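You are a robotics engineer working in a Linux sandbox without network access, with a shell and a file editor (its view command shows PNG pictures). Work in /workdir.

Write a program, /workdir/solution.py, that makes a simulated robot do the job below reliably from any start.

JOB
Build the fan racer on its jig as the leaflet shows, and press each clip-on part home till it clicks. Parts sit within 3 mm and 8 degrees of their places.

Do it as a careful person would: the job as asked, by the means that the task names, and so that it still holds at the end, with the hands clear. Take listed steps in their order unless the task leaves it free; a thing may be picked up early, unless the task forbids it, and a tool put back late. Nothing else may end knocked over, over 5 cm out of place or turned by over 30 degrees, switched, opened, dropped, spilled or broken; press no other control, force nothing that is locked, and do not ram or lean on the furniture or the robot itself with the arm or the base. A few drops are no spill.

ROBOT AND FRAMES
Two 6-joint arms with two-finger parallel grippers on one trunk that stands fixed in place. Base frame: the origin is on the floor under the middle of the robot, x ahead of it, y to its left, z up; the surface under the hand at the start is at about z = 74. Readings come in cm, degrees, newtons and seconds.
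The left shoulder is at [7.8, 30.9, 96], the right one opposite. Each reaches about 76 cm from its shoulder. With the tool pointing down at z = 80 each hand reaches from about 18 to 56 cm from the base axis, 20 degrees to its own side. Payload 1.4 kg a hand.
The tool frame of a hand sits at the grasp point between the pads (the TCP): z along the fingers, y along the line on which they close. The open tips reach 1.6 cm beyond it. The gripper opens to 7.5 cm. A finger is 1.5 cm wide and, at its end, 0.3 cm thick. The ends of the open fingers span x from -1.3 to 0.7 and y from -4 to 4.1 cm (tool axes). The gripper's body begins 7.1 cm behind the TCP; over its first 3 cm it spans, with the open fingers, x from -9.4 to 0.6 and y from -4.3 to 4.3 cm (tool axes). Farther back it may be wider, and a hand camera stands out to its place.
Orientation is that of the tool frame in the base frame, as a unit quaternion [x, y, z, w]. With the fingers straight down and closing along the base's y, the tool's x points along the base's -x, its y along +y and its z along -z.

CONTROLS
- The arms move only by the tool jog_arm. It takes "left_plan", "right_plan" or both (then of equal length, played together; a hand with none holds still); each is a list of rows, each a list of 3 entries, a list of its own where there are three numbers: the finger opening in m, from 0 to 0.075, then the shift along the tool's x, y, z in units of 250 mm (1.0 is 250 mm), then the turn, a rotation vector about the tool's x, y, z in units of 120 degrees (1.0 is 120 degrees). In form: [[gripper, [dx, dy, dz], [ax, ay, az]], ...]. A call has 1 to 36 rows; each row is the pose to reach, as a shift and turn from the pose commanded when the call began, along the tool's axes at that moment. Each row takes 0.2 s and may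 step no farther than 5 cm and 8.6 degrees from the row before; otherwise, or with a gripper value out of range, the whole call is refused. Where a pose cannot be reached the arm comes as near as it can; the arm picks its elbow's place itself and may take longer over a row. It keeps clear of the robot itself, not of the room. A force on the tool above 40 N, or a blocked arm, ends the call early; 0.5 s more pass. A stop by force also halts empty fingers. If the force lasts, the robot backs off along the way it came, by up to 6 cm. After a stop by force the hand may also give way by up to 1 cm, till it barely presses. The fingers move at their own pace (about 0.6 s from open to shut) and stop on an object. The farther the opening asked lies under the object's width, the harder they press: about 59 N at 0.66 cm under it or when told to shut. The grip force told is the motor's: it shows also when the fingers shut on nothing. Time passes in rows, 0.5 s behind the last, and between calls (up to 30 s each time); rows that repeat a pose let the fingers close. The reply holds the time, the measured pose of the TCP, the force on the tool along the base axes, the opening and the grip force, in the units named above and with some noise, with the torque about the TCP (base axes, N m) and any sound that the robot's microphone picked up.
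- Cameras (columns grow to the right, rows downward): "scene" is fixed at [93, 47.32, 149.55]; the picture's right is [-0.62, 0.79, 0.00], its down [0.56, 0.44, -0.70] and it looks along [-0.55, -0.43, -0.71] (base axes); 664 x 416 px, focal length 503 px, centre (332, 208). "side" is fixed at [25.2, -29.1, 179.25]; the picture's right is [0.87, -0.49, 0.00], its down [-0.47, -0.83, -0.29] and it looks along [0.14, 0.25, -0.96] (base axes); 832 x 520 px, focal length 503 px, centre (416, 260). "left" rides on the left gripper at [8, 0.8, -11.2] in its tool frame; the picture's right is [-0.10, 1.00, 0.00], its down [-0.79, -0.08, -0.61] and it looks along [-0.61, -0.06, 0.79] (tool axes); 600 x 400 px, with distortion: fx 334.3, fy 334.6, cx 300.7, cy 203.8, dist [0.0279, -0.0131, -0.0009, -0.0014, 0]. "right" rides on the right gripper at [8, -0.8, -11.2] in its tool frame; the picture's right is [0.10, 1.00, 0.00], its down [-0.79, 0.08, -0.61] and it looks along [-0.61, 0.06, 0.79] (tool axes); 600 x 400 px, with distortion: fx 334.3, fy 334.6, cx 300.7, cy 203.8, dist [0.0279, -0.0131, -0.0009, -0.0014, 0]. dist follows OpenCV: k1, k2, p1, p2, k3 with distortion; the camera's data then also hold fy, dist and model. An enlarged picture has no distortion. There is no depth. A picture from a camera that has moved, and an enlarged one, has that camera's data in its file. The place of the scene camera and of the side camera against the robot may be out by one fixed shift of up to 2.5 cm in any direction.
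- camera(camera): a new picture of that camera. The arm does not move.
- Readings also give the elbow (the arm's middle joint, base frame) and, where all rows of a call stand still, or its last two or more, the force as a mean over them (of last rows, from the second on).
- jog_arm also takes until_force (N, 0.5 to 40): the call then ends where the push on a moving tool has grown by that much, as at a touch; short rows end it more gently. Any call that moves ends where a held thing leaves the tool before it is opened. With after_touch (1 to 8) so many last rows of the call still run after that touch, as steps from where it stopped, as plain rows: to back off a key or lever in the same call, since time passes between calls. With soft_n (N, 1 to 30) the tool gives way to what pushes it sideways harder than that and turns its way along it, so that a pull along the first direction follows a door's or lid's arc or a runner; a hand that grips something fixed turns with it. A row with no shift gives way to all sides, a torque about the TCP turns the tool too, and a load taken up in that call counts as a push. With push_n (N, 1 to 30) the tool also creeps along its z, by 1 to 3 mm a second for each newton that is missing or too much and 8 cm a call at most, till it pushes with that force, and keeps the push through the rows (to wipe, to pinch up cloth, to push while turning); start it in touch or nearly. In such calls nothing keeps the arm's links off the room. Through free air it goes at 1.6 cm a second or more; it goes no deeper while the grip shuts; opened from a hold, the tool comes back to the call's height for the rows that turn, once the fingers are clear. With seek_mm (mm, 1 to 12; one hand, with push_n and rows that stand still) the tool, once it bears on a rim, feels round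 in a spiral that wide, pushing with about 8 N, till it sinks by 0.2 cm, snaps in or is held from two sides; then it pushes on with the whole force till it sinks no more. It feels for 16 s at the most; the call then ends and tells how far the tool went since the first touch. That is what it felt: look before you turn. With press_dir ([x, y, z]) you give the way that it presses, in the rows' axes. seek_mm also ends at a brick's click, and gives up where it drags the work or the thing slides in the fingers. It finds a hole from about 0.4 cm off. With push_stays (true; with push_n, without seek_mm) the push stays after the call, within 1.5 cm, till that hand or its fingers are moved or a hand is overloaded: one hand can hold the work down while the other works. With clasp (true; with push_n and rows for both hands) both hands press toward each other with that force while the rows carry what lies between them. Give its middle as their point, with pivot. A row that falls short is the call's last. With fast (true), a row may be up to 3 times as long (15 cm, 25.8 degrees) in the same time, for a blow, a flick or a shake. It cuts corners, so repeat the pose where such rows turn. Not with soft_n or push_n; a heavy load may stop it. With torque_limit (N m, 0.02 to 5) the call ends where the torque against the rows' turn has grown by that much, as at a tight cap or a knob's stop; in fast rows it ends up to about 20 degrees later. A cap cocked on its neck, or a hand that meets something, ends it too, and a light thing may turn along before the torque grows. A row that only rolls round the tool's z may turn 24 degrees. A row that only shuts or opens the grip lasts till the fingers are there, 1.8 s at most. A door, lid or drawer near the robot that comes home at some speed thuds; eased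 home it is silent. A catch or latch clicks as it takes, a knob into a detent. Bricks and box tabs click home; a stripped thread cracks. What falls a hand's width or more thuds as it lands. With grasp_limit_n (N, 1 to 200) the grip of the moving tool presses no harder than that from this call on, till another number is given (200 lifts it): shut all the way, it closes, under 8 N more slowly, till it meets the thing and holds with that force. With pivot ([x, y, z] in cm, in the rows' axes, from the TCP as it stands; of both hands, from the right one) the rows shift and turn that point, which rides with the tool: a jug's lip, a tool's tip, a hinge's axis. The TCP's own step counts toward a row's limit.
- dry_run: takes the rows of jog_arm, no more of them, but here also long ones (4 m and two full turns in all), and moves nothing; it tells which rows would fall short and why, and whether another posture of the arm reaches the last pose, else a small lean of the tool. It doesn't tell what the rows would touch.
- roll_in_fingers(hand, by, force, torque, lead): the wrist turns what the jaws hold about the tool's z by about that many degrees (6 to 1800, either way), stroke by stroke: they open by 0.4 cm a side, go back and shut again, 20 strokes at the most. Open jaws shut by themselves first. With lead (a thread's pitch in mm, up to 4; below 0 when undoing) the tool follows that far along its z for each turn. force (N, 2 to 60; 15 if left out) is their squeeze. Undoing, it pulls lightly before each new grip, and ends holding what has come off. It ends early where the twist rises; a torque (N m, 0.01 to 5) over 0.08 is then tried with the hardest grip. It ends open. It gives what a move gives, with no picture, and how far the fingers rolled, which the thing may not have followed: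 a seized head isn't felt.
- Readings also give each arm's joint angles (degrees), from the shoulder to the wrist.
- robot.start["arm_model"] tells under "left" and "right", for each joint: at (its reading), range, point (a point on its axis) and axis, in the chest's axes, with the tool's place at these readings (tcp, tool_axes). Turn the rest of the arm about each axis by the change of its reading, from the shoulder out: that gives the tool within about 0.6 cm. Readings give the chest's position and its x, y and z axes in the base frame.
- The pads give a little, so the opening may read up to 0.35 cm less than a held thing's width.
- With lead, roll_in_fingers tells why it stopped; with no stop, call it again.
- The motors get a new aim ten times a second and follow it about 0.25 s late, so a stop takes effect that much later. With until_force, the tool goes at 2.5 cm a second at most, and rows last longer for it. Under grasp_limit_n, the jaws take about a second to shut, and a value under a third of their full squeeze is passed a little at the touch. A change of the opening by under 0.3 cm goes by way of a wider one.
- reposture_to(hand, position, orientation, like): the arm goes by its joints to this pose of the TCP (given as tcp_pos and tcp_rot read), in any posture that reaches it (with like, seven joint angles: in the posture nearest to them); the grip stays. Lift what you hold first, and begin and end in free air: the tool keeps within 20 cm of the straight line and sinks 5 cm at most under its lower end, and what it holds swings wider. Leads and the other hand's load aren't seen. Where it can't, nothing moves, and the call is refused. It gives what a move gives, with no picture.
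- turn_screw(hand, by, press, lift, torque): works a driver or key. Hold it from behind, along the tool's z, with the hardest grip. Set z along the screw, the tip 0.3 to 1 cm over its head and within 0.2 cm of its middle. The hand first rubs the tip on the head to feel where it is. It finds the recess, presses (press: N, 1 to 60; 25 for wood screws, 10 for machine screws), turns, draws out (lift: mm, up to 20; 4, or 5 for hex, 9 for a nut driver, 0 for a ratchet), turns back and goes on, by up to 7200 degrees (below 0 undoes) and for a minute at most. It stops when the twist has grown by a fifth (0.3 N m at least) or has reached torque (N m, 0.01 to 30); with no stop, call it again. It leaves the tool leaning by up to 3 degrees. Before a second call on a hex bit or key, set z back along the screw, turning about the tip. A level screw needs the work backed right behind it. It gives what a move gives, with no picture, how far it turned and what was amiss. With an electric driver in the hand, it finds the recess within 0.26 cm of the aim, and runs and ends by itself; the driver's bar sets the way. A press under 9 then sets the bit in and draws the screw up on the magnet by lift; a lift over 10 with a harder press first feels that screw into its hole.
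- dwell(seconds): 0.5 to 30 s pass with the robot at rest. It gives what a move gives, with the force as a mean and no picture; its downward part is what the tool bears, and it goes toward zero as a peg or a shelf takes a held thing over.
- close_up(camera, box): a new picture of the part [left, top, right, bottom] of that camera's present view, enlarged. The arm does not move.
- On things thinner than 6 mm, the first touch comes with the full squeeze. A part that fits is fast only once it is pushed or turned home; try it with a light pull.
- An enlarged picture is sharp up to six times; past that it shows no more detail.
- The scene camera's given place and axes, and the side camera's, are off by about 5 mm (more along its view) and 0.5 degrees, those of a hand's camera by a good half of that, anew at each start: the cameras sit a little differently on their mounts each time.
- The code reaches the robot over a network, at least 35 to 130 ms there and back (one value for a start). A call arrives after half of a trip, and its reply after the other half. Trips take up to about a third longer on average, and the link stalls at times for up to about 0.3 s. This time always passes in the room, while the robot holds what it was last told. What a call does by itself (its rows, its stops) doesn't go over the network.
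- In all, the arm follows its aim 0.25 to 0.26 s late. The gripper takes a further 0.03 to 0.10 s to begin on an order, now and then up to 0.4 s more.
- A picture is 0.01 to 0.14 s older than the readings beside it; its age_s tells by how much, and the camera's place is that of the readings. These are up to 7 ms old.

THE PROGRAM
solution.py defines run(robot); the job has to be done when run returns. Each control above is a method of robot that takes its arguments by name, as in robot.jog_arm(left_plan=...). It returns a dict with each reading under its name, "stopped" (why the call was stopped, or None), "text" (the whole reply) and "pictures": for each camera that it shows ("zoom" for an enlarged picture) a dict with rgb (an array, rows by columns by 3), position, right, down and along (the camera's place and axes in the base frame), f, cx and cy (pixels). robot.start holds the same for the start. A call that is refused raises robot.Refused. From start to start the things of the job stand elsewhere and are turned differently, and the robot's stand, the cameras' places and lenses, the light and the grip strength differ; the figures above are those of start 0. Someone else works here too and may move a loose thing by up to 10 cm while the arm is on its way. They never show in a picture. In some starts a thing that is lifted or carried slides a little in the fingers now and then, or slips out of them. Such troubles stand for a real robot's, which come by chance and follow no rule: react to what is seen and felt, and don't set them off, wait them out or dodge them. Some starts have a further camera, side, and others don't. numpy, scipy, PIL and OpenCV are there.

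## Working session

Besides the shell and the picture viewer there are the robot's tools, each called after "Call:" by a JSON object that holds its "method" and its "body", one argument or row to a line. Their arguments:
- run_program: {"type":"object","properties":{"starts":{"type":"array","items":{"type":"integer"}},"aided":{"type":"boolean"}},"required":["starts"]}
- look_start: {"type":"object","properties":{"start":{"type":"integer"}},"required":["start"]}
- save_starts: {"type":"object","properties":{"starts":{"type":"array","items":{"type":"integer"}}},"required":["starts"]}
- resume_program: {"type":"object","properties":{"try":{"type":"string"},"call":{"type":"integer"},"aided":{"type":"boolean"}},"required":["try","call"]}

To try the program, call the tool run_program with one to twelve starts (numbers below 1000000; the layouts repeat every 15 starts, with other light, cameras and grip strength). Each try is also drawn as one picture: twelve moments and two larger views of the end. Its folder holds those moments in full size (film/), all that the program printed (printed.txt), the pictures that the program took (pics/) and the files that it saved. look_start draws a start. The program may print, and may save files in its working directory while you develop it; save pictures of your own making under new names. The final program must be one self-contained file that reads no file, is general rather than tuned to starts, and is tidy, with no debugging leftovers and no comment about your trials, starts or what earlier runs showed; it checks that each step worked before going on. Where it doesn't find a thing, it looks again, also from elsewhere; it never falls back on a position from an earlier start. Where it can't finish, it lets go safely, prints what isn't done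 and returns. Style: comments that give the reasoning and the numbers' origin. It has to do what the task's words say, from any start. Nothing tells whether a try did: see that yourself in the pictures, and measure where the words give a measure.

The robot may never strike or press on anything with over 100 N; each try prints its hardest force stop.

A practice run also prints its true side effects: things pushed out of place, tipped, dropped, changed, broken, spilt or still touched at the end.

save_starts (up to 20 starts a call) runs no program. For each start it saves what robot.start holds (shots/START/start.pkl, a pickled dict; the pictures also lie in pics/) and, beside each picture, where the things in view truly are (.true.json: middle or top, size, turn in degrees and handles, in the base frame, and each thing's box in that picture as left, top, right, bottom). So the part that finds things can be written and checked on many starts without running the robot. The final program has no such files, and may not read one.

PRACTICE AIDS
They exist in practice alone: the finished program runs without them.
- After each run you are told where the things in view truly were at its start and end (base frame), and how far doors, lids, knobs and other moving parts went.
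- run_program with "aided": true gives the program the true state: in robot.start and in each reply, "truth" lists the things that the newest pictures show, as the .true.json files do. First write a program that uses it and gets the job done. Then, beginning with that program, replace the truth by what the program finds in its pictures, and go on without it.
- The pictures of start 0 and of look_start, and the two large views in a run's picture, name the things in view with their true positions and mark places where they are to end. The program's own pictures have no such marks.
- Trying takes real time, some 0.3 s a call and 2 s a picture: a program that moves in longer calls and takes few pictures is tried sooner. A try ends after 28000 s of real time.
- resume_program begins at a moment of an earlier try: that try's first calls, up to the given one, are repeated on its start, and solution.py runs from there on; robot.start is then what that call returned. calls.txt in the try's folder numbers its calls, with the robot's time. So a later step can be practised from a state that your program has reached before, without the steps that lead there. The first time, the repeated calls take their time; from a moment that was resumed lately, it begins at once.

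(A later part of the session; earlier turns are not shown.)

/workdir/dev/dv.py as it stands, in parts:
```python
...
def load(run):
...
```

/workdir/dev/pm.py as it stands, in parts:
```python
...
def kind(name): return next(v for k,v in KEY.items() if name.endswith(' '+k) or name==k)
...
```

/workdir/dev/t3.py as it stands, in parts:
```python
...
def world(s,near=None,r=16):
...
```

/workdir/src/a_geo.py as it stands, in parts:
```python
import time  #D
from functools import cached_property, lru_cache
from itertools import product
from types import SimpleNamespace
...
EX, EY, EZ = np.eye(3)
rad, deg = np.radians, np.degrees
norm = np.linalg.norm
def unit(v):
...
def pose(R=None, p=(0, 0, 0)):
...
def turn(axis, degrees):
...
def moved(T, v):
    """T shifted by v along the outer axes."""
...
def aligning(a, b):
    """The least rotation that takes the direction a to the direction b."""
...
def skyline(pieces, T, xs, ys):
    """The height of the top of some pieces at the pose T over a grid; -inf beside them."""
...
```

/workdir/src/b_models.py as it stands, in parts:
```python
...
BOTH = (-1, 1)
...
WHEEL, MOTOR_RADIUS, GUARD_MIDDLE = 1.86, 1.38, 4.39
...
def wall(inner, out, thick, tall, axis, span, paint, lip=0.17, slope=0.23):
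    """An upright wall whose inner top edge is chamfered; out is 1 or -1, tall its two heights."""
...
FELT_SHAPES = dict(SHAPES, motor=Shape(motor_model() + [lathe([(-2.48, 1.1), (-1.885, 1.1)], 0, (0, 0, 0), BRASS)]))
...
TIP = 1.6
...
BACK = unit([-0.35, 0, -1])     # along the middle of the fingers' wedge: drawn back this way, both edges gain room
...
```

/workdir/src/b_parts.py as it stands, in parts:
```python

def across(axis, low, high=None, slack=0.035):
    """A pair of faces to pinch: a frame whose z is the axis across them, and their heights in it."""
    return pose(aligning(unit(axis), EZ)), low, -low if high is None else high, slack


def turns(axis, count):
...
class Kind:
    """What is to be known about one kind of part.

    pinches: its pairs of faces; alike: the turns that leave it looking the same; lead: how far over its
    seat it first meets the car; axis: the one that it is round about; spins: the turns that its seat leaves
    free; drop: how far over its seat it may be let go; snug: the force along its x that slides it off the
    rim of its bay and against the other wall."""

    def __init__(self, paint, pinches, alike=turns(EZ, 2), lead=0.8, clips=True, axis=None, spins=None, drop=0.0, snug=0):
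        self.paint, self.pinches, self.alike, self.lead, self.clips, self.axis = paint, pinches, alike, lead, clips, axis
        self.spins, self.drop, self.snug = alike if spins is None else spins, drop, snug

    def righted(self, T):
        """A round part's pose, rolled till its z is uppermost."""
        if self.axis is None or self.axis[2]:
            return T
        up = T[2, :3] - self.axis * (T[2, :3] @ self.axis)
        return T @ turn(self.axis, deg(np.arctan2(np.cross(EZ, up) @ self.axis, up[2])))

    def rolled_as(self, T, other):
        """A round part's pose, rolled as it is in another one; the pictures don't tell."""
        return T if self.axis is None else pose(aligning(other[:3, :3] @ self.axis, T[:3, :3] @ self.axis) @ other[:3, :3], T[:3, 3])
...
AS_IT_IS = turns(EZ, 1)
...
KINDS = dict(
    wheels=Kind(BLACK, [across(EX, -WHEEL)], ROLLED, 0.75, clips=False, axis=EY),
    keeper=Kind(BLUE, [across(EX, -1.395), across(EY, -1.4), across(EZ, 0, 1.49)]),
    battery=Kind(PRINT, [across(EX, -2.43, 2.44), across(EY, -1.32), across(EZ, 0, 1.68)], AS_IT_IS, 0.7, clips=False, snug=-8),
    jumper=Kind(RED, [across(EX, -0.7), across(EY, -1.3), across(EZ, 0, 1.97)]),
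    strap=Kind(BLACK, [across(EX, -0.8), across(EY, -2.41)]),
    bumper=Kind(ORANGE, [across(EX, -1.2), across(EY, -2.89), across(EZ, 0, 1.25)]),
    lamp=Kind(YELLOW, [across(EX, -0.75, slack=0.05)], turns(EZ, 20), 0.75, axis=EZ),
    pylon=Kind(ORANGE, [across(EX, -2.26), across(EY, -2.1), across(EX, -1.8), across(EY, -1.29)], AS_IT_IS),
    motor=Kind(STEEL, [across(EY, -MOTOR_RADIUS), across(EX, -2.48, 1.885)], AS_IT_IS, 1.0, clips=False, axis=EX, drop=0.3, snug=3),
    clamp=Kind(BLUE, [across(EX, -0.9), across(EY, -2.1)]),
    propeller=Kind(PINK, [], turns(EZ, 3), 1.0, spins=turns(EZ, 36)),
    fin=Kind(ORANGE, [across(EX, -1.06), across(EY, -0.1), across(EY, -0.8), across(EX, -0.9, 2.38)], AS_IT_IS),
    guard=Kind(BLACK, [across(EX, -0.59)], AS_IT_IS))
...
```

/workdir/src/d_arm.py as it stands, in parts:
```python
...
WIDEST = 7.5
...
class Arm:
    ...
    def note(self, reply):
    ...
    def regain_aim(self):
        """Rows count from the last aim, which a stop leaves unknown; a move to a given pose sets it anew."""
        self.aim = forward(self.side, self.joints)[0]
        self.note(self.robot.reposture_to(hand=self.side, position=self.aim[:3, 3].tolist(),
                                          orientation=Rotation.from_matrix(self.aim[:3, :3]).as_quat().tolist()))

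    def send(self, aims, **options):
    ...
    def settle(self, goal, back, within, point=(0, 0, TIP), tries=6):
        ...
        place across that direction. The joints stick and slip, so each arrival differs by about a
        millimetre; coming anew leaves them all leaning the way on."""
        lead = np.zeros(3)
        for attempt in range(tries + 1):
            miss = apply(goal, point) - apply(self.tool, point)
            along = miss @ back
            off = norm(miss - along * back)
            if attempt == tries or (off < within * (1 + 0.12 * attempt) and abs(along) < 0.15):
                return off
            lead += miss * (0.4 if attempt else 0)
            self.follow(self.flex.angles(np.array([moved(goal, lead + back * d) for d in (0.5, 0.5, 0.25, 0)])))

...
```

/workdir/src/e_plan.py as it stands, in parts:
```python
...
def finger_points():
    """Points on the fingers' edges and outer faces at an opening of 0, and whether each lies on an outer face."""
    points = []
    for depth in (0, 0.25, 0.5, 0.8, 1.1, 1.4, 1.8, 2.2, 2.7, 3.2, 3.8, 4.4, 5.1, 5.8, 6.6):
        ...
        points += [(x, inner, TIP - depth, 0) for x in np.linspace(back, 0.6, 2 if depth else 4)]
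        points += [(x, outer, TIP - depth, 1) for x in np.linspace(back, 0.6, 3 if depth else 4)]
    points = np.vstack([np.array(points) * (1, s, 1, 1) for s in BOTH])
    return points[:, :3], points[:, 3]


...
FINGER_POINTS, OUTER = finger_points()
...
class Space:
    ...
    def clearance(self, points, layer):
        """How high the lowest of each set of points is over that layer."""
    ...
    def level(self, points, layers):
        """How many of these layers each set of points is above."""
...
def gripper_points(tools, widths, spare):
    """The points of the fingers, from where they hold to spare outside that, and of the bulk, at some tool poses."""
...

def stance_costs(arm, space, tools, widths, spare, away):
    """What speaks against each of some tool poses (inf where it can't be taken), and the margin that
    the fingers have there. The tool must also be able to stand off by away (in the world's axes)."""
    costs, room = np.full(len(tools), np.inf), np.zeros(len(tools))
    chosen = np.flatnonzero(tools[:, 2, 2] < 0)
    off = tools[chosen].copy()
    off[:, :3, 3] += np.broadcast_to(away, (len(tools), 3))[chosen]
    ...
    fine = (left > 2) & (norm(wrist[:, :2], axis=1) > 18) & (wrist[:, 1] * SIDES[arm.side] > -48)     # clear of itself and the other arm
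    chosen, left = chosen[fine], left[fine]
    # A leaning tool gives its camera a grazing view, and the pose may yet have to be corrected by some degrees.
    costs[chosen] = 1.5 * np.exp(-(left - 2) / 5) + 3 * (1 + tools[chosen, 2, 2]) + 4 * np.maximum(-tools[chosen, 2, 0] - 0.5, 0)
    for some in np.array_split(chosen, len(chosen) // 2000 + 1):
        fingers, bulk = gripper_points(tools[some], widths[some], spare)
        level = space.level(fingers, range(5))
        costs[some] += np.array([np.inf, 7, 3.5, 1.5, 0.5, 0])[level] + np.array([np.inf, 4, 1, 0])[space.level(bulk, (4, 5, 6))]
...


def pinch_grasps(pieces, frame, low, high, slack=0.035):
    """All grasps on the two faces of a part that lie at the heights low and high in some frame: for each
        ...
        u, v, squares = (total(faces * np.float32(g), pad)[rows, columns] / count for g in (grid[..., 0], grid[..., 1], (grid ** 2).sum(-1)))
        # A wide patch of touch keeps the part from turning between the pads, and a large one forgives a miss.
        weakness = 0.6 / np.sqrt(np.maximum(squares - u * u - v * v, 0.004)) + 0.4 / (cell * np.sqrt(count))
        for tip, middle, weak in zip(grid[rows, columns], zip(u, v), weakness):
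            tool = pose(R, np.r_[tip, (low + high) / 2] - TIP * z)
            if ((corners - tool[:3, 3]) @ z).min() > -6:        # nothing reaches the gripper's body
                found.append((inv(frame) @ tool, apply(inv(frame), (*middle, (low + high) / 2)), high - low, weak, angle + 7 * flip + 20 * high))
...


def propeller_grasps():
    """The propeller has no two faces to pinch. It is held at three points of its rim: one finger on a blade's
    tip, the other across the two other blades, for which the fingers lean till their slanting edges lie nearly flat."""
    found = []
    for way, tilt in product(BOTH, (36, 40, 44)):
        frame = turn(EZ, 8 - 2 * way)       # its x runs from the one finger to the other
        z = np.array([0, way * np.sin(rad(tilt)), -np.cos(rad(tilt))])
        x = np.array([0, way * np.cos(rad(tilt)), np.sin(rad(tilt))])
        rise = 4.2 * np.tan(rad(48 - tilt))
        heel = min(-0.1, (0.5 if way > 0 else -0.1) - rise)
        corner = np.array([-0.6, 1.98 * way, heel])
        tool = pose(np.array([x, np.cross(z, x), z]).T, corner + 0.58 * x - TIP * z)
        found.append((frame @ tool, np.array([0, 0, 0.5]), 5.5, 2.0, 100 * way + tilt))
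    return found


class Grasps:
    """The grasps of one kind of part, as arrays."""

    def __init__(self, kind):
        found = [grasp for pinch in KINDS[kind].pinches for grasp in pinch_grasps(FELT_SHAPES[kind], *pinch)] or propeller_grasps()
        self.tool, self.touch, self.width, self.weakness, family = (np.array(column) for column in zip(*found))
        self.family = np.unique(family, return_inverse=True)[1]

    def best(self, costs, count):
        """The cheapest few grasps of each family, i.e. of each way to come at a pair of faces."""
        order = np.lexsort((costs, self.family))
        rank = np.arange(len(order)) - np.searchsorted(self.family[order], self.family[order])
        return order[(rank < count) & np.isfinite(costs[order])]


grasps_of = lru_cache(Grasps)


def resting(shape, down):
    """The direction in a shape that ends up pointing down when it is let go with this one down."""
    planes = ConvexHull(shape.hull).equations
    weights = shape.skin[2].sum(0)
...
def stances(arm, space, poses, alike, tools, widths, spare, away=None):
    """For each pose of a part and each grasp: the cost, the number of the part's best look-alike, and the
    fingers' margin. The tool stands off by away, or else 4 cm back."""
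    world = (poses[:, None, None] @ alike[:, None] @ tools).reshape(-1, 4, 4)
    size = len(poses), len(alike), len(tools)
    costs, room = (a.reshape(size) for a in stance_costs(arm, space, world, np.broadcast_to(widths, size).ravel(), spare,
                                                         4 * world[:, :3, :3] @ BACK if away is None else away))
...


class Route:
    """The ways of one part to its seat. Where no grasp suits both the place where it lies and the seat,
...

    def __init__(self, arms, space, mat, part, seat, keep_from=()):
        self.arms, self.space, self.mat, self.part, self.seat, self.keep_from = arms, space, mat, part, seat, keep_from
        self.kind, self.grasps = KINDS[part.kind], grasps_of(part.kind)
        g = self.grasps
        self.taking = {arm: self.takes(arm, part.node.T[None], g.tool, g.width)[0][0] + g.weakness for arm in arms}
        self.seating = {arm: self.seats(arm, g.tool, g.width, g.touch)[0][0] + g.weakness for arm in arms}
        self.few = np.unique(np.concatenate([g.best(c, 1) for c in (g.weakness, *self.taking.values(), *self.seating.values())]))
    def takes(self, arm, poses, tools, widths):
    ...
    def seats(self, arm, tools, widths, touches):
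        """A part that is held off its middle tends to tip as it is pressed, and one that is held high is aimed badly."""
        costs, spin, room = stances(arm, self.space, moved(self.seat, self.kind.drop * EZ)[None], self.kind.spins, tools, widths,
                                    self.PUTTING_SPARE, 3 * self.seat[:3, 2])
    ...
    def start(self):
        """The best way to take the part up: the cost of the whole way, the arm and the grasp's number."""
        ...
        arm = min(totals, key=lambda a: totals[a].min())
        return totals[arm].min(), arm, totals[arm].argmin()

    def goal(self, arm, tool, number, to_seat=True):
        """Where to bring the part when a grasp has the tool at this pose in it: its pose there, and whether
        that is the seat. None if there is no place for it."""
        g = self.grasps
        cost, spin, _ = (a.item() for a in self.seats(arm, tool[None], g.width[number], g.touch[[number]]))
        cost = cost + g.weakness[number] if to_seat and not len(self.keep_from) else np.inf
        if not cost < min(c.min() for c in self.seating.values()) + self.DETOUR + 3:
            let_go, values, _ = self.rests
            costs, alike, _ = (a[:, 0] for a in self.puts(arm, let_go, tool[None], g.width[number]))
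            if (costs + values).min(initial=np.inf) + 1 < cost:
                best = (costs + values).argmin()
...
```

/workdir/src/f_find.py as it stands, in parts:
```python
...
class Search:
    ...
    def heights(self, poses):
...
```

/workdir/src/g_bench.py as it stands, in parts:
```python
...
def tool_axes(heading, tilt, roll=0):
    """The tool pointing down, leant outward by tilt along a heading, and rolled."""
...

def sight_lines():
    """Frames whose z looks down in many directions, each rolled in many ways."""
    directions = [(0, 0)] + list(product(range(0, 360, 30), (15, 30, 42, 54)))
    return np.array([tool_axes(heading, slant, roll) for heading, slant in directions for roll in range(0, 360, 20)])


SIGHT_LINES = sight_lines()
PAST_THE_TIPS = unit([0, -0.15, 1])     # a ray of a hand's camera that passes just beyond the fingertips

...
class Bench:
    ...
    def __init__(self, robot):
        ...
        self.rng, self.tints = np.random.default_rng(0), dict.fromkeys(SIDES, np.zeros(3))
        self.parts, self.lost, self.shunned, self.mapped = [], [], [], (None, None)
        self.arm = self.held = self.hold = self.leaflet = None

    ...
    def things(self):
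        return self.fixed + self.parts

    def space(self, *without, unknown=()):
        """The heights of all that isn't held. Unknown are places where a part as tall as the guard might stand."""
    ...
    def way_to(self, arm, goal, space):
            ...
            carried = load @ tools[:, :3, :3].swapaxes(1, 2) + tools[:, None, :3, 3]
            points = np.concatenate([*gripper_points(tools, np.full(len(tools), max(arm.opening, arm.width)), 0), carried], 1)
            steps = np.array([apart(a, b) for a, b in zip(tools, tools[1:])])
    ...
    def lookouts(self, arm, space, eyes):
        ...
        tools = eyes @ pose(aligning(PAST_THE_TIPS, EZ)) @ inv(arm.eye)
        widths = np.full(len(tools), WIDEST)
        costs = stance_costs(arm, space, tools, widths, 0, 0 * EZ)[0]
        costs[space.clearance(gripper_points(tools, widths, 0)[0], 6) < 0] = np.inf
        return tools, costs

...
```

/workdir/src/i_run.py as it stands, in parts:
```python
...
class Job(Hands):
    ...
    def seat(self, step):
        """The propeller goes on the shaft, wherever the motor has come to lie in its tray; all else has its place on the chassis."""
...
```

```bash
cd /workdir && sed -n 1,60p src/f_find.py && python3 - <<'E'
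import pickle,cv2,numpy as np
ims=[]
for s in range(15):
    d=pickle.load(open(f'shots/{s}/start.pkl','rb')); p=d['pictures']['scene']
    print(s,list(d['pictures']),np.round(p['position']),round(p['f']),p['rgb'].shape)
    ims.append(cv2.resize(np.ascontiguousarray(p['rgb'][...,2::-1]),(498,312)))
cv2.imwrite('dev/v.png',np.vstack([np.hstack(ims[k:k+3]) for k in range(0,15,3)]))
E
```

```text
# ---------------------------------------------------------------------------------------------
# Finding the mat, the leaflet and the parts by their colours and outlines.
# ---------------------------------------------------------------------------------------------
def level_grid(xs, ys, z):
    return np.stack(np.meshgrid(xs, ys, [z], indexing="ij"), -1)[:, :, 0]


def find_mat(picture):
    """Roughly where a fixed camera sees the mat: where a rectangle of its size covers most green and least wood."""
    view, places, found = View(picture, Node(camera_pose(picture))), level_grid(np.arange(10, 100, 0.5), np.arange(-75, 75, 0.5), MAT_Z), []
    for cast_ in ((0, 0, 0), (0.1, -0.1, 0), (-0.07, 0.08, 0)):       # plain, warm and cold light
        odds = paint_odds(view.rgb, cast_)
        seen = cv2.remap(odds[..., MAT] - odds[..., WOOD], view.pixels(places).astype(np.float32), None, cv2.INTER_LINEAR)
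        merit = cv2.blur(seen, tuple(int(4 * half) for half in MAT_HALF[::-1]), borderType=cv2.BORDER_CONSTANT)
        found.append((merit.max(), shift(*places.reshape(-1, 3)[merit.argmax()])))
    return max(found, key=lambda pair: pair[0])


class Clues:
    """What each spot of a view says for (up to 1) or against (down to -1) a part of each paint being there,
    rather than the mat, the table or the chassis. Hidden spots and those of known parts say nothing."""
    CELL = 2

    def __init__(self, view, fixed, known=()):
        self.view, grid = view, view.grid(self.CELL)
        self.rays = view.rays(grid.reshape(-1, 2))
        behind = cast(view.eye.T[:3, 3], self.rays, view.solids(fixed))[2].reshape(grid.shape[:2])
        like = paint_likes(view.colours(grid), view.tint)
        like[..., ROOM] = (like[..., [ROOM, STEEL, WHITE, BLACK]] * (1, 0.6, 1, 0.25)).max(-1)     # the floor is grey, the robot black
        behind[behind < 0] = ROOM
        ground = np.zeros(behind.shape, np.float32)
        for paint in np.unique(behind):     # the model's edges may be a spot off
            ground = np.maximum(ground, like[..., paint] * cv2.dilate((behind == paint).astype(np.uint8), np.ones((3, 3))))
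        other = 0.2 * like.max(-1)
        says = (like - (ground + 0.4 * other)[..., None]) / (like + (ground + other)[..., None])
        says[..., CHROME] = 0       # it mirrors the mat
        self.says, self.open = np.moveaxis(says, -1, 0)[:HIDDEN].astype(np.float16), np.ones(behind.shape, bool)
        border = np.pad(np.zeros(np.subtract(behind.shape, 2), bool), 1, constant_values=True)
        self.hush(border | (behind == HIDDEN))
        for thing in known:
            self.cover(thing)

    def hush(self, spots):
        spots = cv2.dilate(spots.astype(np.uint8), np.ones((3, 3))) > 0
        self.says[:, spots], self.open[spots] = 0, False

    def cover(self, thing):
        self.hush((cast(self.view.eye.T[:3, 3], self.rays, [(thing.shape, thing.node.T)])[1] == 0).reshape(self.open.shape))

    def spots(self, points):
        """The rows and columns of some points; the border takes all that lie outside."""
        at = np.clip(self.view.pixels(points) / self.CELL, 0, np.array(self.open.shape[::-1]) - 1).astype(int)
        return at[..., 1], at[..., 0]

    def worth(self, point, radius):
        """How well it shows what lies round a point."""
        distance = norm(self.view.eye.T[:3, 3] - point)
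        return self.open[self.spots(point + radius * ALL_ROUND * (1, 1, 0.5))].mean() ** 2 * min(self.view.f / distance / 14, 1)

0 ['scene', 'right', 'left', 'side'] [ 93.  47. 150.] 503 (416, 664, 3)
1 ['scene', 'right', 'left', 'side'] [ 81.  37. 161.] 510 (416, 664, 3)
2 ['scene', 'right', 'left', 'side'] [ 37.  74. 149.] 432 (416, 664, 3)
3 ['scene', 'right', 'left', 'side'] [106. -12. 160.] 468 (416, 664, 3)
4 ['scene', 'right', 'left', 'side'] [ 84.  25. 165.] 478 (416, 664, 3)
5 ['scene', 'right', 'left', 'side'] [ 36.  75. 146.] 409 (416, 664, 3)
6 ['scene', 'right', 'left', 'side'] [ 76. -61. 149.] 407 (416, 664, 3)
7 ['scene', 'right', 'left', 'side'] [ 86. -30. 162.] 443 (416, 664, 3)
8 ['scene', 'right', 'left', 'side'] [ 61.  63. 153.] 438 (416, 664, 3)
9 ['scene', 'right', 'left', 'side'] [ 92. -34. 153.] 479 (416, 664, 3)
10 ['scene', 'right', 'left', 'side'] [ 99.  11. 164.] 500 (416, 664, 3)
11 ['scene', 'right', 'left', 'side'] [ 69. -60. 161.] 412 (416, 664, 3)
12 ['scene', 'right', 'left', 'side'] [ 94.  10. 160.] 568 (416, 664, 3)
13 ['scene', 'right', 'left', 'side'] [ 78.  59. 155.] 467 (416, 664, 3)
14 ['scene', 'right', 'left', 'side'] [ 91.  40. 164.] 484 (416, 664, 3)
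```

View /workdir/dev/v.png

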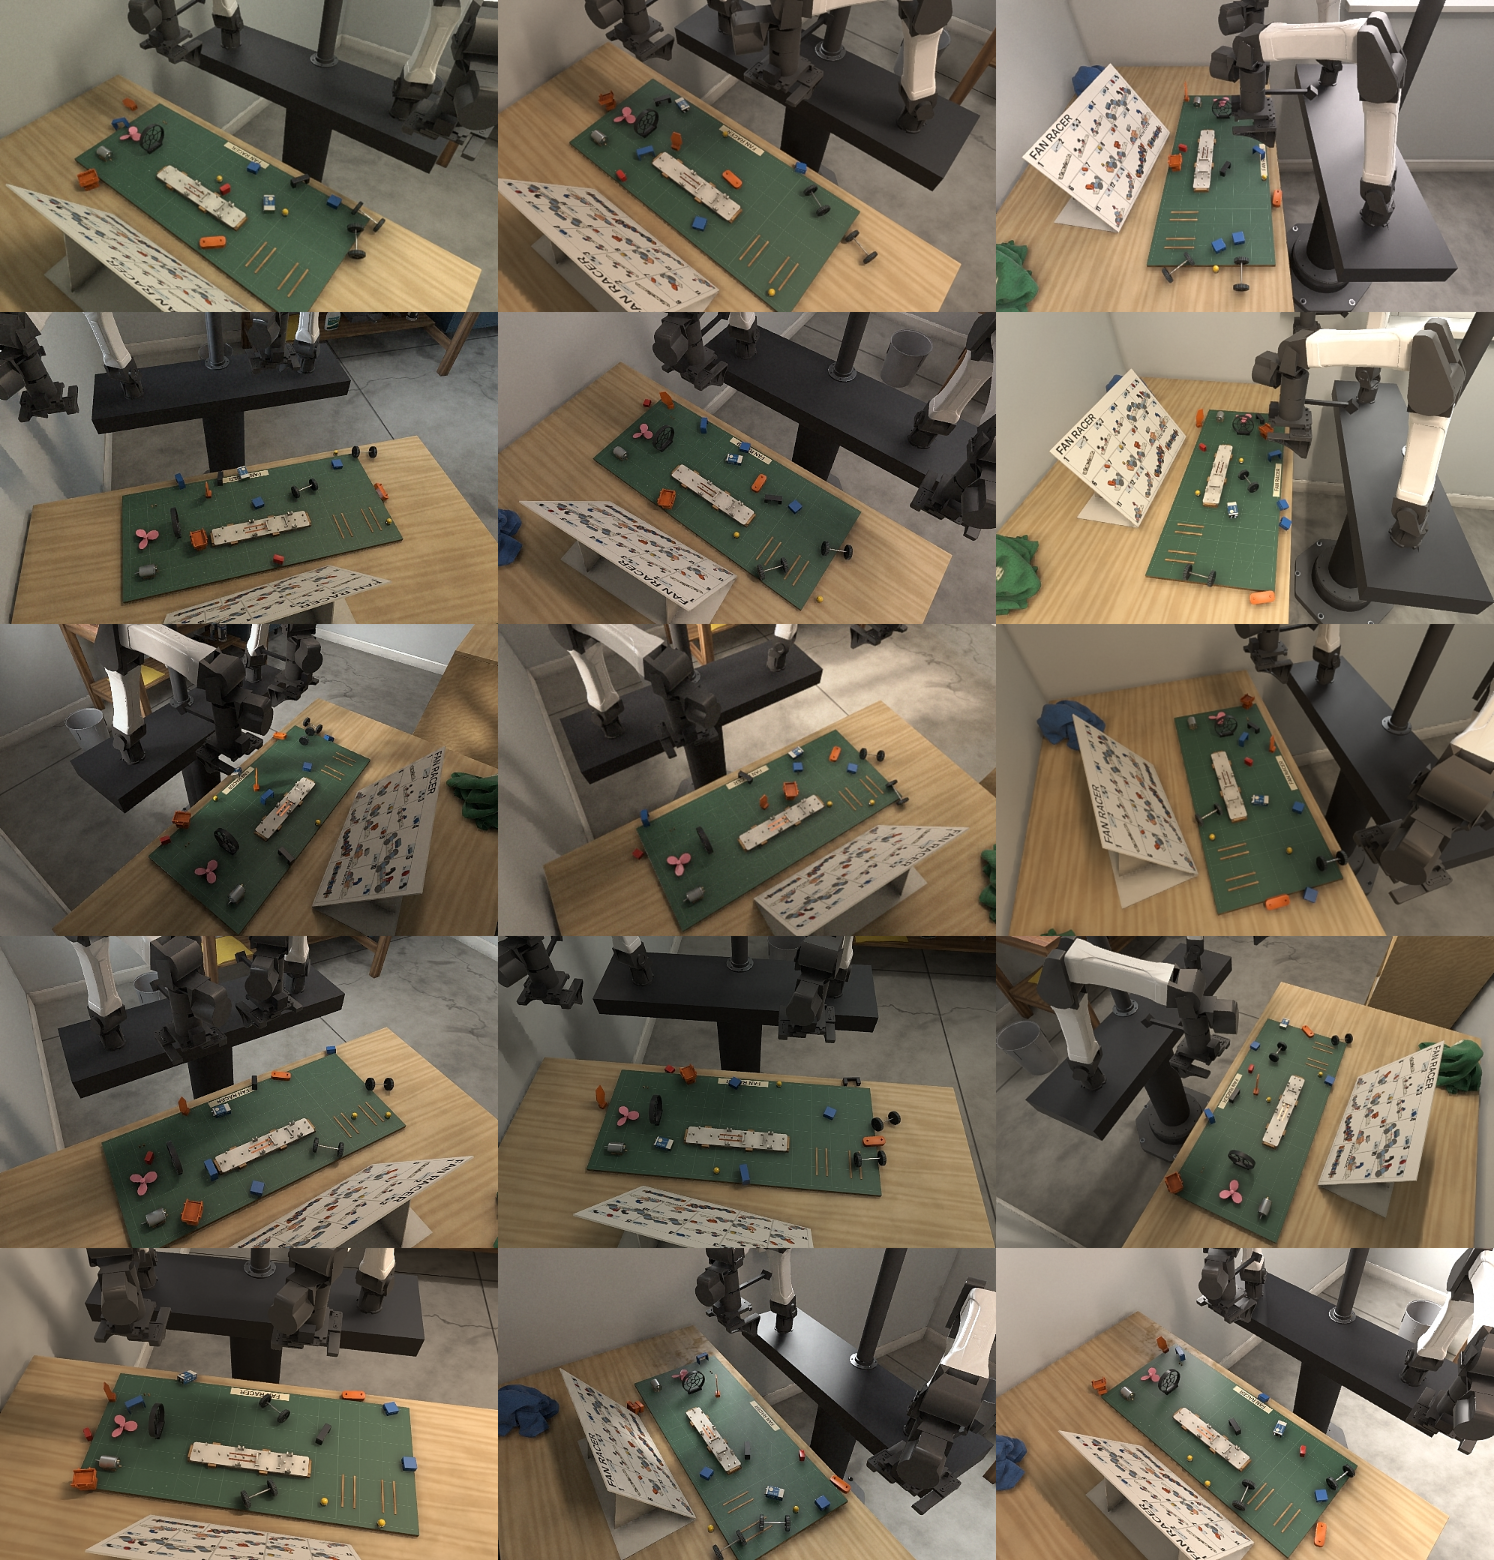

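```bash
cd /workdir && cp -r src src_ctx9 && python3 - <<'E'
import re
def sub(f,a,b,n=1):
    p=f'src/{f}.py'; s=open(p).read()
    assert s.count(a)>=1,(f,a)
    assert n==0 or s.count(a)==n,(f,a,s.count(a))
    open(p,'w').write(s.replace(a,b))
# ---- a_geo
sub('a_geo','from functools import cached_property, lru_cache\n','from contextlib import contextmanager, suppress\nfrom functools import cached_property, lru_cache\n')
# ---- b_parts
sub('b_parts','''    free; drop: how far over its seat it may be let go; snug: the force along its x that slides it off the
    rim of its bay and against the other wall."""

    def __init__(self, paint, pinches, alike=turns(EZ, 2), lead=0.8, clips=True, axis=None, spins=None, drop=0.0, snug=0):
        self.paint, self.pinches, self.alike, self.lead, self.clips, self.axis = paint, pinches, alike, lead, clips, axis
        self.spins, self.drop, self.snug = alike if spins is None else spins, drop, snug
''','''    free; drop: how far over its seat it may be let go; snug: the force along its x that slides it off the
    rim of its bay and against the other wall; host: the part that it sits on; tabs: how much of its
    width a finger may slip past."""

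    def __init__(self, paint, pinches, alike=turns(EZ, 2), lead=0.8, clips=True, axis=None, spins=None, drop=0.0, snug=0,
                 host=None, tabs=0.0):
        self.paint, self.pinches, self.alike, self.lead, self.clips, self.axis = paint, pinches, alike, lead, clips, axis
        self.spins, self.drop, self.snug, self.host, self.tabs = alike if spins is None else spins, drop, snug, host, tabs
''')
sub('b_parts','''def across(axis, low, high=None, slack=0.035):
    """A pair of faces to pinch: a frame whose z is the axis across them, and their heights in it."""
    return pose(aligning(unit(axis), EZ)), low, -low if high is None else high, slack
''','''def across(axis, low, high=None, slack=0.035, dislike=0):
    """A pair of faces to pinch: a frame whose z is the axis across them, their heights in it, how far
    a spot may lie from these to count as a part of them, and what speaks against them."""
    return pose(aligning(unit(axis), EZ)), low, -low if high is None else high, slack, dislike
''')
sub('b_parts','''    battery=Kind(PRINT, [across(EX, -2.43, 2.44), across(EY, -1.32), across(EZ, 0, 1.68)], AS_IT_IS, 0.7, clips=False, snug=-8),
''','''    battery=Kind(PRINT, [across(EX, -2.43, 2.44, dislike=1), across(EY, -1.32), across(EZ, 0, 1.68)], AS_IT_IS, 0.7,
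                 clips=False, drop=0.3, snug=-8),
''')
sub('b_parts','turns(EZ, 20), 0.75, axis=EZ),','turns(EZ, 20), 0.75, axis=EZ, host="bumper"),')
sub('b_parts','''    motor=Kind(STEEL, [across(EY, -MOTOR_RADIUS), across(EX, -2.48, 1.885)], AS_IT_IS, 1.0, clips=False, axis=EX, drop=0.3, snug=3),
    clamp=Kind(BLUE, [across(EX, -0.9), across(EY, -2.1)]),
    propeller=Kind(PINK, [], turns(EZ, 3), 1.0, spins=turns(EZ, 36)),
''','''    motor=Kind(STEEL, [across(EY, -MOTOR_RADIUS), across(EX, -2.48, 1.885, dislike=3)], AS_IT_IS, 1.0,
               clips=False, axis=EX, drop=0.3, snug=3, host="pylon", tabs=0.6),
    clamp=Kind(BLUE, [across(EX, -0.9), across(EY, -2.1)], drop=0.35, host="pylon"),
    propeller=Kind(PINK, [], turns(EZ, 3), 1.0, spins=turns(EZ, 36), host="pylon"),
''')
# ---- d_arm
sub('d_arm','''        self.note(self.robot.reposture_to(hand=self.side, position=self.aim[:3, 3].tolist(),
                                          orientation=Rotation.from_matrix(self.aim[:3, :3]).as_quat().tolist()))
''','''        with suppress(self.robot.refused):
            self.note(self.robot.reposture_to(hand=self.side, position=self.aim[:3, 3].tolist(),
                                              orientation=Rotation.from_matrix(self.aim[:3, :3]).as_quat().tolist()))
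''')
sub('d_arm','''        millimetre; coming anew leaves them all leaning the way on."""
        lead = np.zeros(3)
''','''        millimetre; coming anew leaves them all leaning the way on. The aim leads by little, as a miss that
        stays may be something in the way; and a part that has snapped in meanwhile isn't lifted again."""
        lead, snaps = np.zeros(3), self.robot.snaps
''')
sub('d_arm','''            if attempt == tries or (off < within * (1 + 0.12 * attempt) and abs(along) < 0.15):
                return off
            lead += miss * (0.4 if attempt else 0)
''','''            if attempt == tries or self.robot.snaps > snaps or (off < within * (1 + 0.12 * attempt) and abs(along) < 0.15):
                return off
            lead += miss * (0.4 if attempt else 0)
            aside = lead - (lead @ back) * back
            lead = aside * min(0.15 / max(norm(aside), 1e-6), 1) + np.clip(lead @ back, -0.1, 0.4) * back
''')
# ---- e_plan
sub('e_plan','''    """Points on the fingers' edges and outer faces at an opening of 0, and whether each lies on an outer face."""
''','''    """Points on the fingers' edges and faces at an opening of 0, and how much of a further opening each
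    goes along with. Near the tips they lie so close that no wall of the kit passes between them."""
''')
sub('e_plan','''        points += [(x, outer, TIP - depth, 1) for x in np.linspace(back, 0.6, 3 if depth else 4)]
''','''        points += [(x, outer, TIP - depth, 1) for x in np.linspace(back, 0.6, 3 if depth else 4)]
        points += [(x, 0.7 * outer, TIP - depth, 0.2) for x in np.linspace(back, 0.6, 2 if depth else 4) if depth < 1]
''')
sub('e_plan','''    chosen, left = chosen[fine], left[fine]
    # A leaning tool gives its camera a grazing view, and the pose may yet have to be corrected by some degrees.
    costs[chosen] = 1.5 * np.exp(-(left - 2) / 5) + 3 * (1 + tools[chosen, 2, 2]) + 4 * np.maximum(-tools[chosen, 2, 0] - 0.5, 0)
''','''    chosen, left, elbow = chosen[fine], left[fine], joints[fine, 2]
    # The pose may yet have to be corrected by some degrees, a stretched arm is hard to steer, and a leaning
    # tool gives its camera a grazing view.
    costs[chosen] = 1.5 * np.exp(-(left - 2) / 5) + 2.5 * np.exp(-(elbow - 35) / 12)
    costs[chosen] += 3 * (1 + tools[chosen, 2, 2]) + 4 * np.maximum(-tools[chosen, 2, 0] - 0.5, 0)
''')
sub('e_plan','def pinch_grasps(pieces, frame, low, high, slack=0.035):','def pinch_grasps(pieces, frame, low, high, slack, dislike):')
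sub('e_plan','''        # A wide patch of touch keeps the part from turning between the pads, and a large one forgives a miss.
        weakness = 0.6 / np.sqrt(np.maximum(squares - u * u - v * v, 0.004)) + 0.4 / (cell * np.sqrt(count))
''','''        # A wide patch of touch keeps the part from turning between the pads, and a large one forgives a miss.
        # One that lies only along the pads' rims may squirt the part away.
        weakness = 0.6 / np.sqrt(np.maximum(squares - u * u - v * v, 0.004)) + 0.4 / (cell * np.sqrt(count)) + dislike
        weakness += 4 * np.exp(-total(faces, pad & outline(-0.4)[42:-42, 42:-42])[rows, columns] / 3)
''')
E
cat > dev/t42.py <<'E'
exec(open('dev/lib.py').read())
for k in KINDS:
    t=time.time(); g=Grasps(k)
    print(k,len(g.tool),'%.1fs'%(time.time()-t),[(w,np.percentile(g.weakness[g.width.round(1)==w],[0,25,50,90]).round(1).tolist()) for w in np.unique(g.width.round(1)).tolist()])
E
python3 dev/t42.py; grep -n "grasps_of\|SimpleNamespace\|lru_cache" src/*.py
```

```text
wheels 5412 1.2s [(3.7, [2.3, 2.6, 3.2, 9.2])]
keeper 19670 3.0s [(1.5, [0.9, 1.3, 1.8, 7.7]), (2.8, [1.0, 1.4, 1.9, 7.8])]
battery 20246 3.1s [(1.7, [1.0, 1.2, 1.7, 8.0]), (2.6, [1.0, 1.3, 1.8, 8.5]), (4.9, [2.4, 3.4, 4.7, 10.4])]
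jumper 20344 2.9s [(1.4, [1.0, 1.4, 1.9, 8.1]), (2.0, [1.0, 1.5, 2.0, 8.1]), (2.6, [1.2, 1.7, 2.2, 8.5])]
strap 14060 2.0s [(1.6, [1.1, 1.6, 2.1, 8.3]), (4.8, [1.1, 1.5, 1.9, 8.1])]
bumper 17901 3.2s [(1.2, [1.0, 1.9, 3.1, 9.2]), (2.4, [1.0, 1.5, 1.9, 7.9]), (5.8, [1.7, 2.0, 2.5, 8.6])]
lamp 7399 1.0s [(1.5, [2.3, 2.5, 3.3, 8.9])]
pylon 21602 4.5s [(2.6, [1.0, 1.6, 2.2, 9.0]), (3.6, [1.1, 1.6, 2.3, 9.2]), (4.2, [1.1, 1.9, 2.5, 8.9]), (4.5, [1.1, 1.7, 2.1, 8.5])]
motor 11262 2.2s [(2.8, [1.1, 1.8, 2.3, 8.6]), (4.4, [5.4, 9.8, 10.9, 13.6])]
clamp 13422 2.1s [(1.8, [1.1, 1.8, 2.2, 8.9]), (4.2, [1.0, 1.4, 1.9, 8.1])]
propeller 6 0.0s [(5.5, [2.0, 2.0, 2.0, 2.0])]
fin 19499 4.6s [(0.2, [1.0, 1.3, 1.7, 7.7]), (1.6, [1.3, 1.7, 2.3, 8.6]), (2.1, [1.6, 2.3, 3.4, 10.1]), (3.3, [2.7, 3.0, 4.3, 10.8])]
guard 7444 1.5s [(1.2, [1.0, 1.8, 2.1, 7.6])]
src/a_geo.py:3:from functools import cached_property, lru_cache
src/a_geo.py:5:from types import SimpleNamespace
src/e_plan.py:167:grasps_of = lru_cache(Grasps)
src/e_plan.py:199:        self.kind, self.grasps = KINDS[part.kind], grasps_of(part.kind)
src/f_find.py:240:        return SimpleNamespace(T=thing.node.T, support=support, weight=weight, merit=merit[0], area=area[0])
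```

```bash
cd /workdir && cat > dev/sub.py <<'E'
def sub(f,a,b,n=1):
    p=f'/workdir/src/{f}.py'; s=open(p).read()
    assert s.count(a)>=1,(f,a)
    assert n==0 or s.count(a)==n,(f,a,s.count(a))
    open(p,'w').write(s.replace(a,b))
def subdef(f,start,end,new):
    """replace from the line starting with start up to (not including) the text end"""
    p=f'/workdir/src/{f}.py'; s=open(p).read()
    i=s.index(start); j=s.index(end,i+len(start)) if end else len(s)
    open(p,'w').write(s[:i]+new+s[j:])
E
python3 - <<'E'
exec(open('/workdir/dev/sub.py').read())
subdef('e_plan','def propeller_grasps():','class Grasps:','''def propeller_grasps():
    """The propeller has no two faces to pinch. It is held at three points of its rim: one finger on a blade's
    tip, the other across the two other blades, for which the fingers lean till their slanting edges lie nearly flat.
    On its post they reach well under the blades; should it lie on the mat, they can only skim that."""
    found = []
    for way, tilt, heel, weakness in [(way, tilt, -0.1, 2) for way in BOTH for tilt in (36, 40, 44)] + [(1, 42, 0.1, 6), (1, 43, 0.12, 6)]:
        frame = turn(EZ, 8 - 2 * way)       # its x runs from the one finger to the other
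        z = np.array([0, way * np.sin(rad(tilt)), -np.cos(rad(tilt))])
        x = np.array([0, way * np.cos(rad(tilt)), np.sin(rad(tilt))])
        rise = 4.2 * np.tan(rad(48 - tilt))
        corner = np.array([-0.6, 1.98 * way, heel if heel > 0 else min(heel, (0.5 if way > 0 else -0.1) - rise)])
        tool = pose(np.array([x, np.cross(z, x), z]).T, corner + 0.58 * x - TIP * z)
        found.append((frame @ tool, np.array([0, 0, 0.5]), 5.5, weakness, 100 * way + tilt))
    return found


def touches(shape, axes):
    """The poses, with some given axes in a shape's frame, in which the shut fingertips come down on its top;
    the points that they touch; and what speaks against each: a slope or a brink, and a lever to tip it."""
    line, spots = np.arange(-12, 12, 0.05), np.arange(-2.4, 2.5, 0.2)
    top, found = np.maximum(skyline(shape, np.eye(4), line, line), -20), []
    tips = np.vstack([list(product(np.linspace(-0.58, 0.6, 9), np.linspace(-0.3, 0.3, 5), [TIP])), FINGER_POINTS]) - TIP * EZ
    for R in axes:
        points = tips @ R.T
        rows, columns = (np.round((spots[:, None] + points[:, k] - line[0]) / 0.05).astype(int) for k in (0, 1))
        lifts = top[rows[:, None], columns] - points[:, 2]
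        lift, cross = lifts.max(-1), cv2.getStructuringElement(cv2.MORPH_CROSS, (3, 3))
        middles = np.dstack([*np.meshgrid(spots, spots, indexing="ij"), lift])
        bearing = np.exp((lifts - lift[..., None]) / 0.04)
        touched = middles + bearing @ points / bearing.sum(-1, keepdims=True)
        doubt = 12 * np.maximum(cv2.dilate(lift, cross) - lift, lift - cv2.erode(lift, cross)) + 1.5 * norm(touched[..., :2], axis=-1)
        good = (doubt < 7) & (lift > 0)
        found += [(pose(R, middle - TIP * R[:, 2]), point, cost) for middle, point, cost in zip(middles[good], touched[good], doubt[good])]
    return [np.array(column) for column in zip(*found)]


''')
subdef('e_plan','class Grasps:','    def best(','''class Grasps:
    """The grasps of one kind of part, as arrays."""

    def __init__(self, kind):
        found = [grasp for pinch in KINDS[kind].pinches for grasp in pinch_grasps(FELT_SHAPES[kind], *pinch)] or propeller_grasps()
        self.tool, self.touch, self.width, self.weakness, family = (np.array(column, float) for column in zip(*found))
        self.family, self.alike = np.unique(family, return_inverse=True)[1], KINDS[kind].alike

    def blame(self, number):
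        """A grasp that has failed would fail again, and so would those that come from within 15 degrees of it."""
        axes = (self.alike @ self.tool[number])[:, :3]
        like = (self.tool[:, :3, 2] @ axes[..., 2].T > 0.965) & (np.abs(self.tool[:, :3, 1] @ axes[..., 1].T) > 0.9)
        self.weakness += 2 * like.any(1)

''')
sub('e_plan','''grasps_of = lru_cache(Grasps)


''','')
sub('e_plan','''    """For each pose of a part and each grasp: the cost, the number of the part's best look-alike, and the
    fingers' margin. The tool stands off by away, or else 4 cm back."""''','''    """For each pose of a part and each grasp: the cost, and the number of the part's best look-alike.
    The tool stands off by away, or else 4 cm back."""''')
subdef('e_plan','    costs, room = (a.reshape(size)','class Route:','''    away = 4 * world[:, :3, :3] @ BACK if away is None else away
    costs = stance_costs(arm, space, world, np.broadcast_to(widths, size).ravel(), spare, away).reshape(size)
    return costs.min(1), costs.argmin(1)


''')
subdef('e_plan','def stance_costs(','    off = tools','''def stance_costs(arm, space, tools, widths, spare, away):
    """What speaks against each of some tool poses (inf where it can't be taken). The fingers must have room
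    to open by spare, and the tool to stand off by away (in the world's axes)."""
    costs, widths = np.full(len(tools), np.inf), np.broadcast_to(widths, len(tools))
    chosen = np.flatnonzero(tools[:, 2, 2] < 0)
''')
subdef('e_plan','        level = space.level(fingers','def pinch_grasps','''        costs[some] += np.array([np.inf, 7, 3.5, 1.5, 0.5, 0])[space.level(fingers, range(5))]
        costs[some] += np.array([np.inf, 4, 1, 0])[space.level(bulk, (4, 5, 6))]
    return costs


''')
subdef('e_plan','    def __init__(self, arms, space, mat, part, seat, keep_from=()):','        g = self.grasps\n','''    def __init__(self, arms, space, mat, part, grasps, seat, keep_from=()):
        self.arms, self.space, self.mat, self.part, self.seat, self.keep_from = arms, space, mat, part, seat, keep_from
        self.kind, self.grasps = KINDS[part.kind], grasps
''')
sub('e_plan','g.tool, g.width, g.touch)[0][0] + g.weakness','g.tool, g.width, g.touch)[0] + g.weakness')
subdef('e_plan','        costs, spin, room = stances(','    def spots(','''        heights = np.unique([0, self.kind.drop])
        costs, spin = stances(arm, self.space, np.array([moved(self.seat, h * EZ) for h in heights]), self.kind.spins,
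                              tools, widths, self.PUTTING_SPARE, 3 * self.seat[:3, 2])
        costs = (costs + 6 * heights[:, None]).min(0)
        return costs + norm(touches[:, :2], axis=1) * (0.6 if self.kind.clips else 0.2) + 0.15 * np.abs(touches[:, 2]), spin[-1]

''')
sub('e_plan','''        return totals[arm].min(), arm, totals[arm].argmin()
''','''        return totals[arm].min(), arm, totals[arm].argmin()

    @cached_property
    def facing(self):
        """The look-alike of the lying part that this grasp goes for."""
        _, arm, number = self.start
        return self.kind.alike[self.takes(arm, self.part.node.T[None], self.grasps.tool[[number]], self.grasps.width[number])[1].item()]

    @property
    def first_stance(self):
        return self.part.node.T @ self.facing @ self.grasps.tool[self.start[2]]
''')
sub('e_plan','cost, spin, _ = (a.item()','cost, spin = (a.item()')
sub('e_plan','costs, alike, _ = (a[:, 0]','costs, alike = (a[:, 0]')
# ---- bench
sub('g_bench','''        widths = np.full(len(tools), WIDEST)
        costs = stance_costs(arm, space, tools, widths, 0, 0 * EZ)[0]
        costs[space.clearance(gripper_points(tools, widths, 0)[0], 6) < 0] = np.inf
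''','''        costs = stance_costs(arm, space, tools, WIDEST, 0, 0 * EZ)
        costs[space.clearance(gripper_points(tools, WIDEST, 0)[0], 6) < 0] = np.inf
''')
sub('g_bench','np.full(len(tools), max(arm.opening, arm.width))','max(arm.opening, arm.width)')
sub('g_bench','''def sight_lines():
    """Frames whose z looks down in many directions, each rolled in many ways."""
    directions = [(0, 0)] + list(product(range(0, 360, 30), (15, 30, 42, 54)))
    return np.array([tool_axes(heading, slant, roll) for heading, slant in directions for roll in range(0, 360, 20)])


SIGHT_LINES = sight_lines()
''','''def leaning(slants, step):
    """Frames whose z points down, straight or at some slants toward headings a step apart, each rolled in many ways."""
    ways = [(0, 0)] + list(product(range(0, 360, step), slants))
    return np.array([tool_axes(heading, slant, roll) for heading, slant in ways for roll in range(0, 360, 20)])


SIGHT_LINES, PRODDING_LINES = leaning((15, 30, 42, 54), 30), leaning((14, 28, 40, 50, 60, 68), 15)
''')
sub('g_bench','''        self.parts, self.lost, self.shunned, self.mapped = [], [], [], (None, None)
''','''        self.parts, self.hands, self.lost, self.shunned, self.mapped = [], [], [], [], (None, None)
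''')
sub('g_bench','        return self.fixed + self.parts\n','        return self.fixed + self.parts + self.hands\n')
E
grep -n "directions\b" src/*.py | head
```

```text
src/a_geo.py:92:def directions(count):
src/a_geo.py:93:    """Evenly spread directions: a spiral that goes on by the golden angle."""
src/a_geo.py:98:ALL_ROUND = directions(64)
src/f_find.py:117:    """The few views that show a place best, from directions that differ."""
src/f_find.py:119:    directions = unit([clue.view.eye.T[:3, 3] - point for clue in clues])
src/f_find.py:124:        worths *= 1 - 0.5 * np.exp(12 * (directions @ directions[best] - 1))
```

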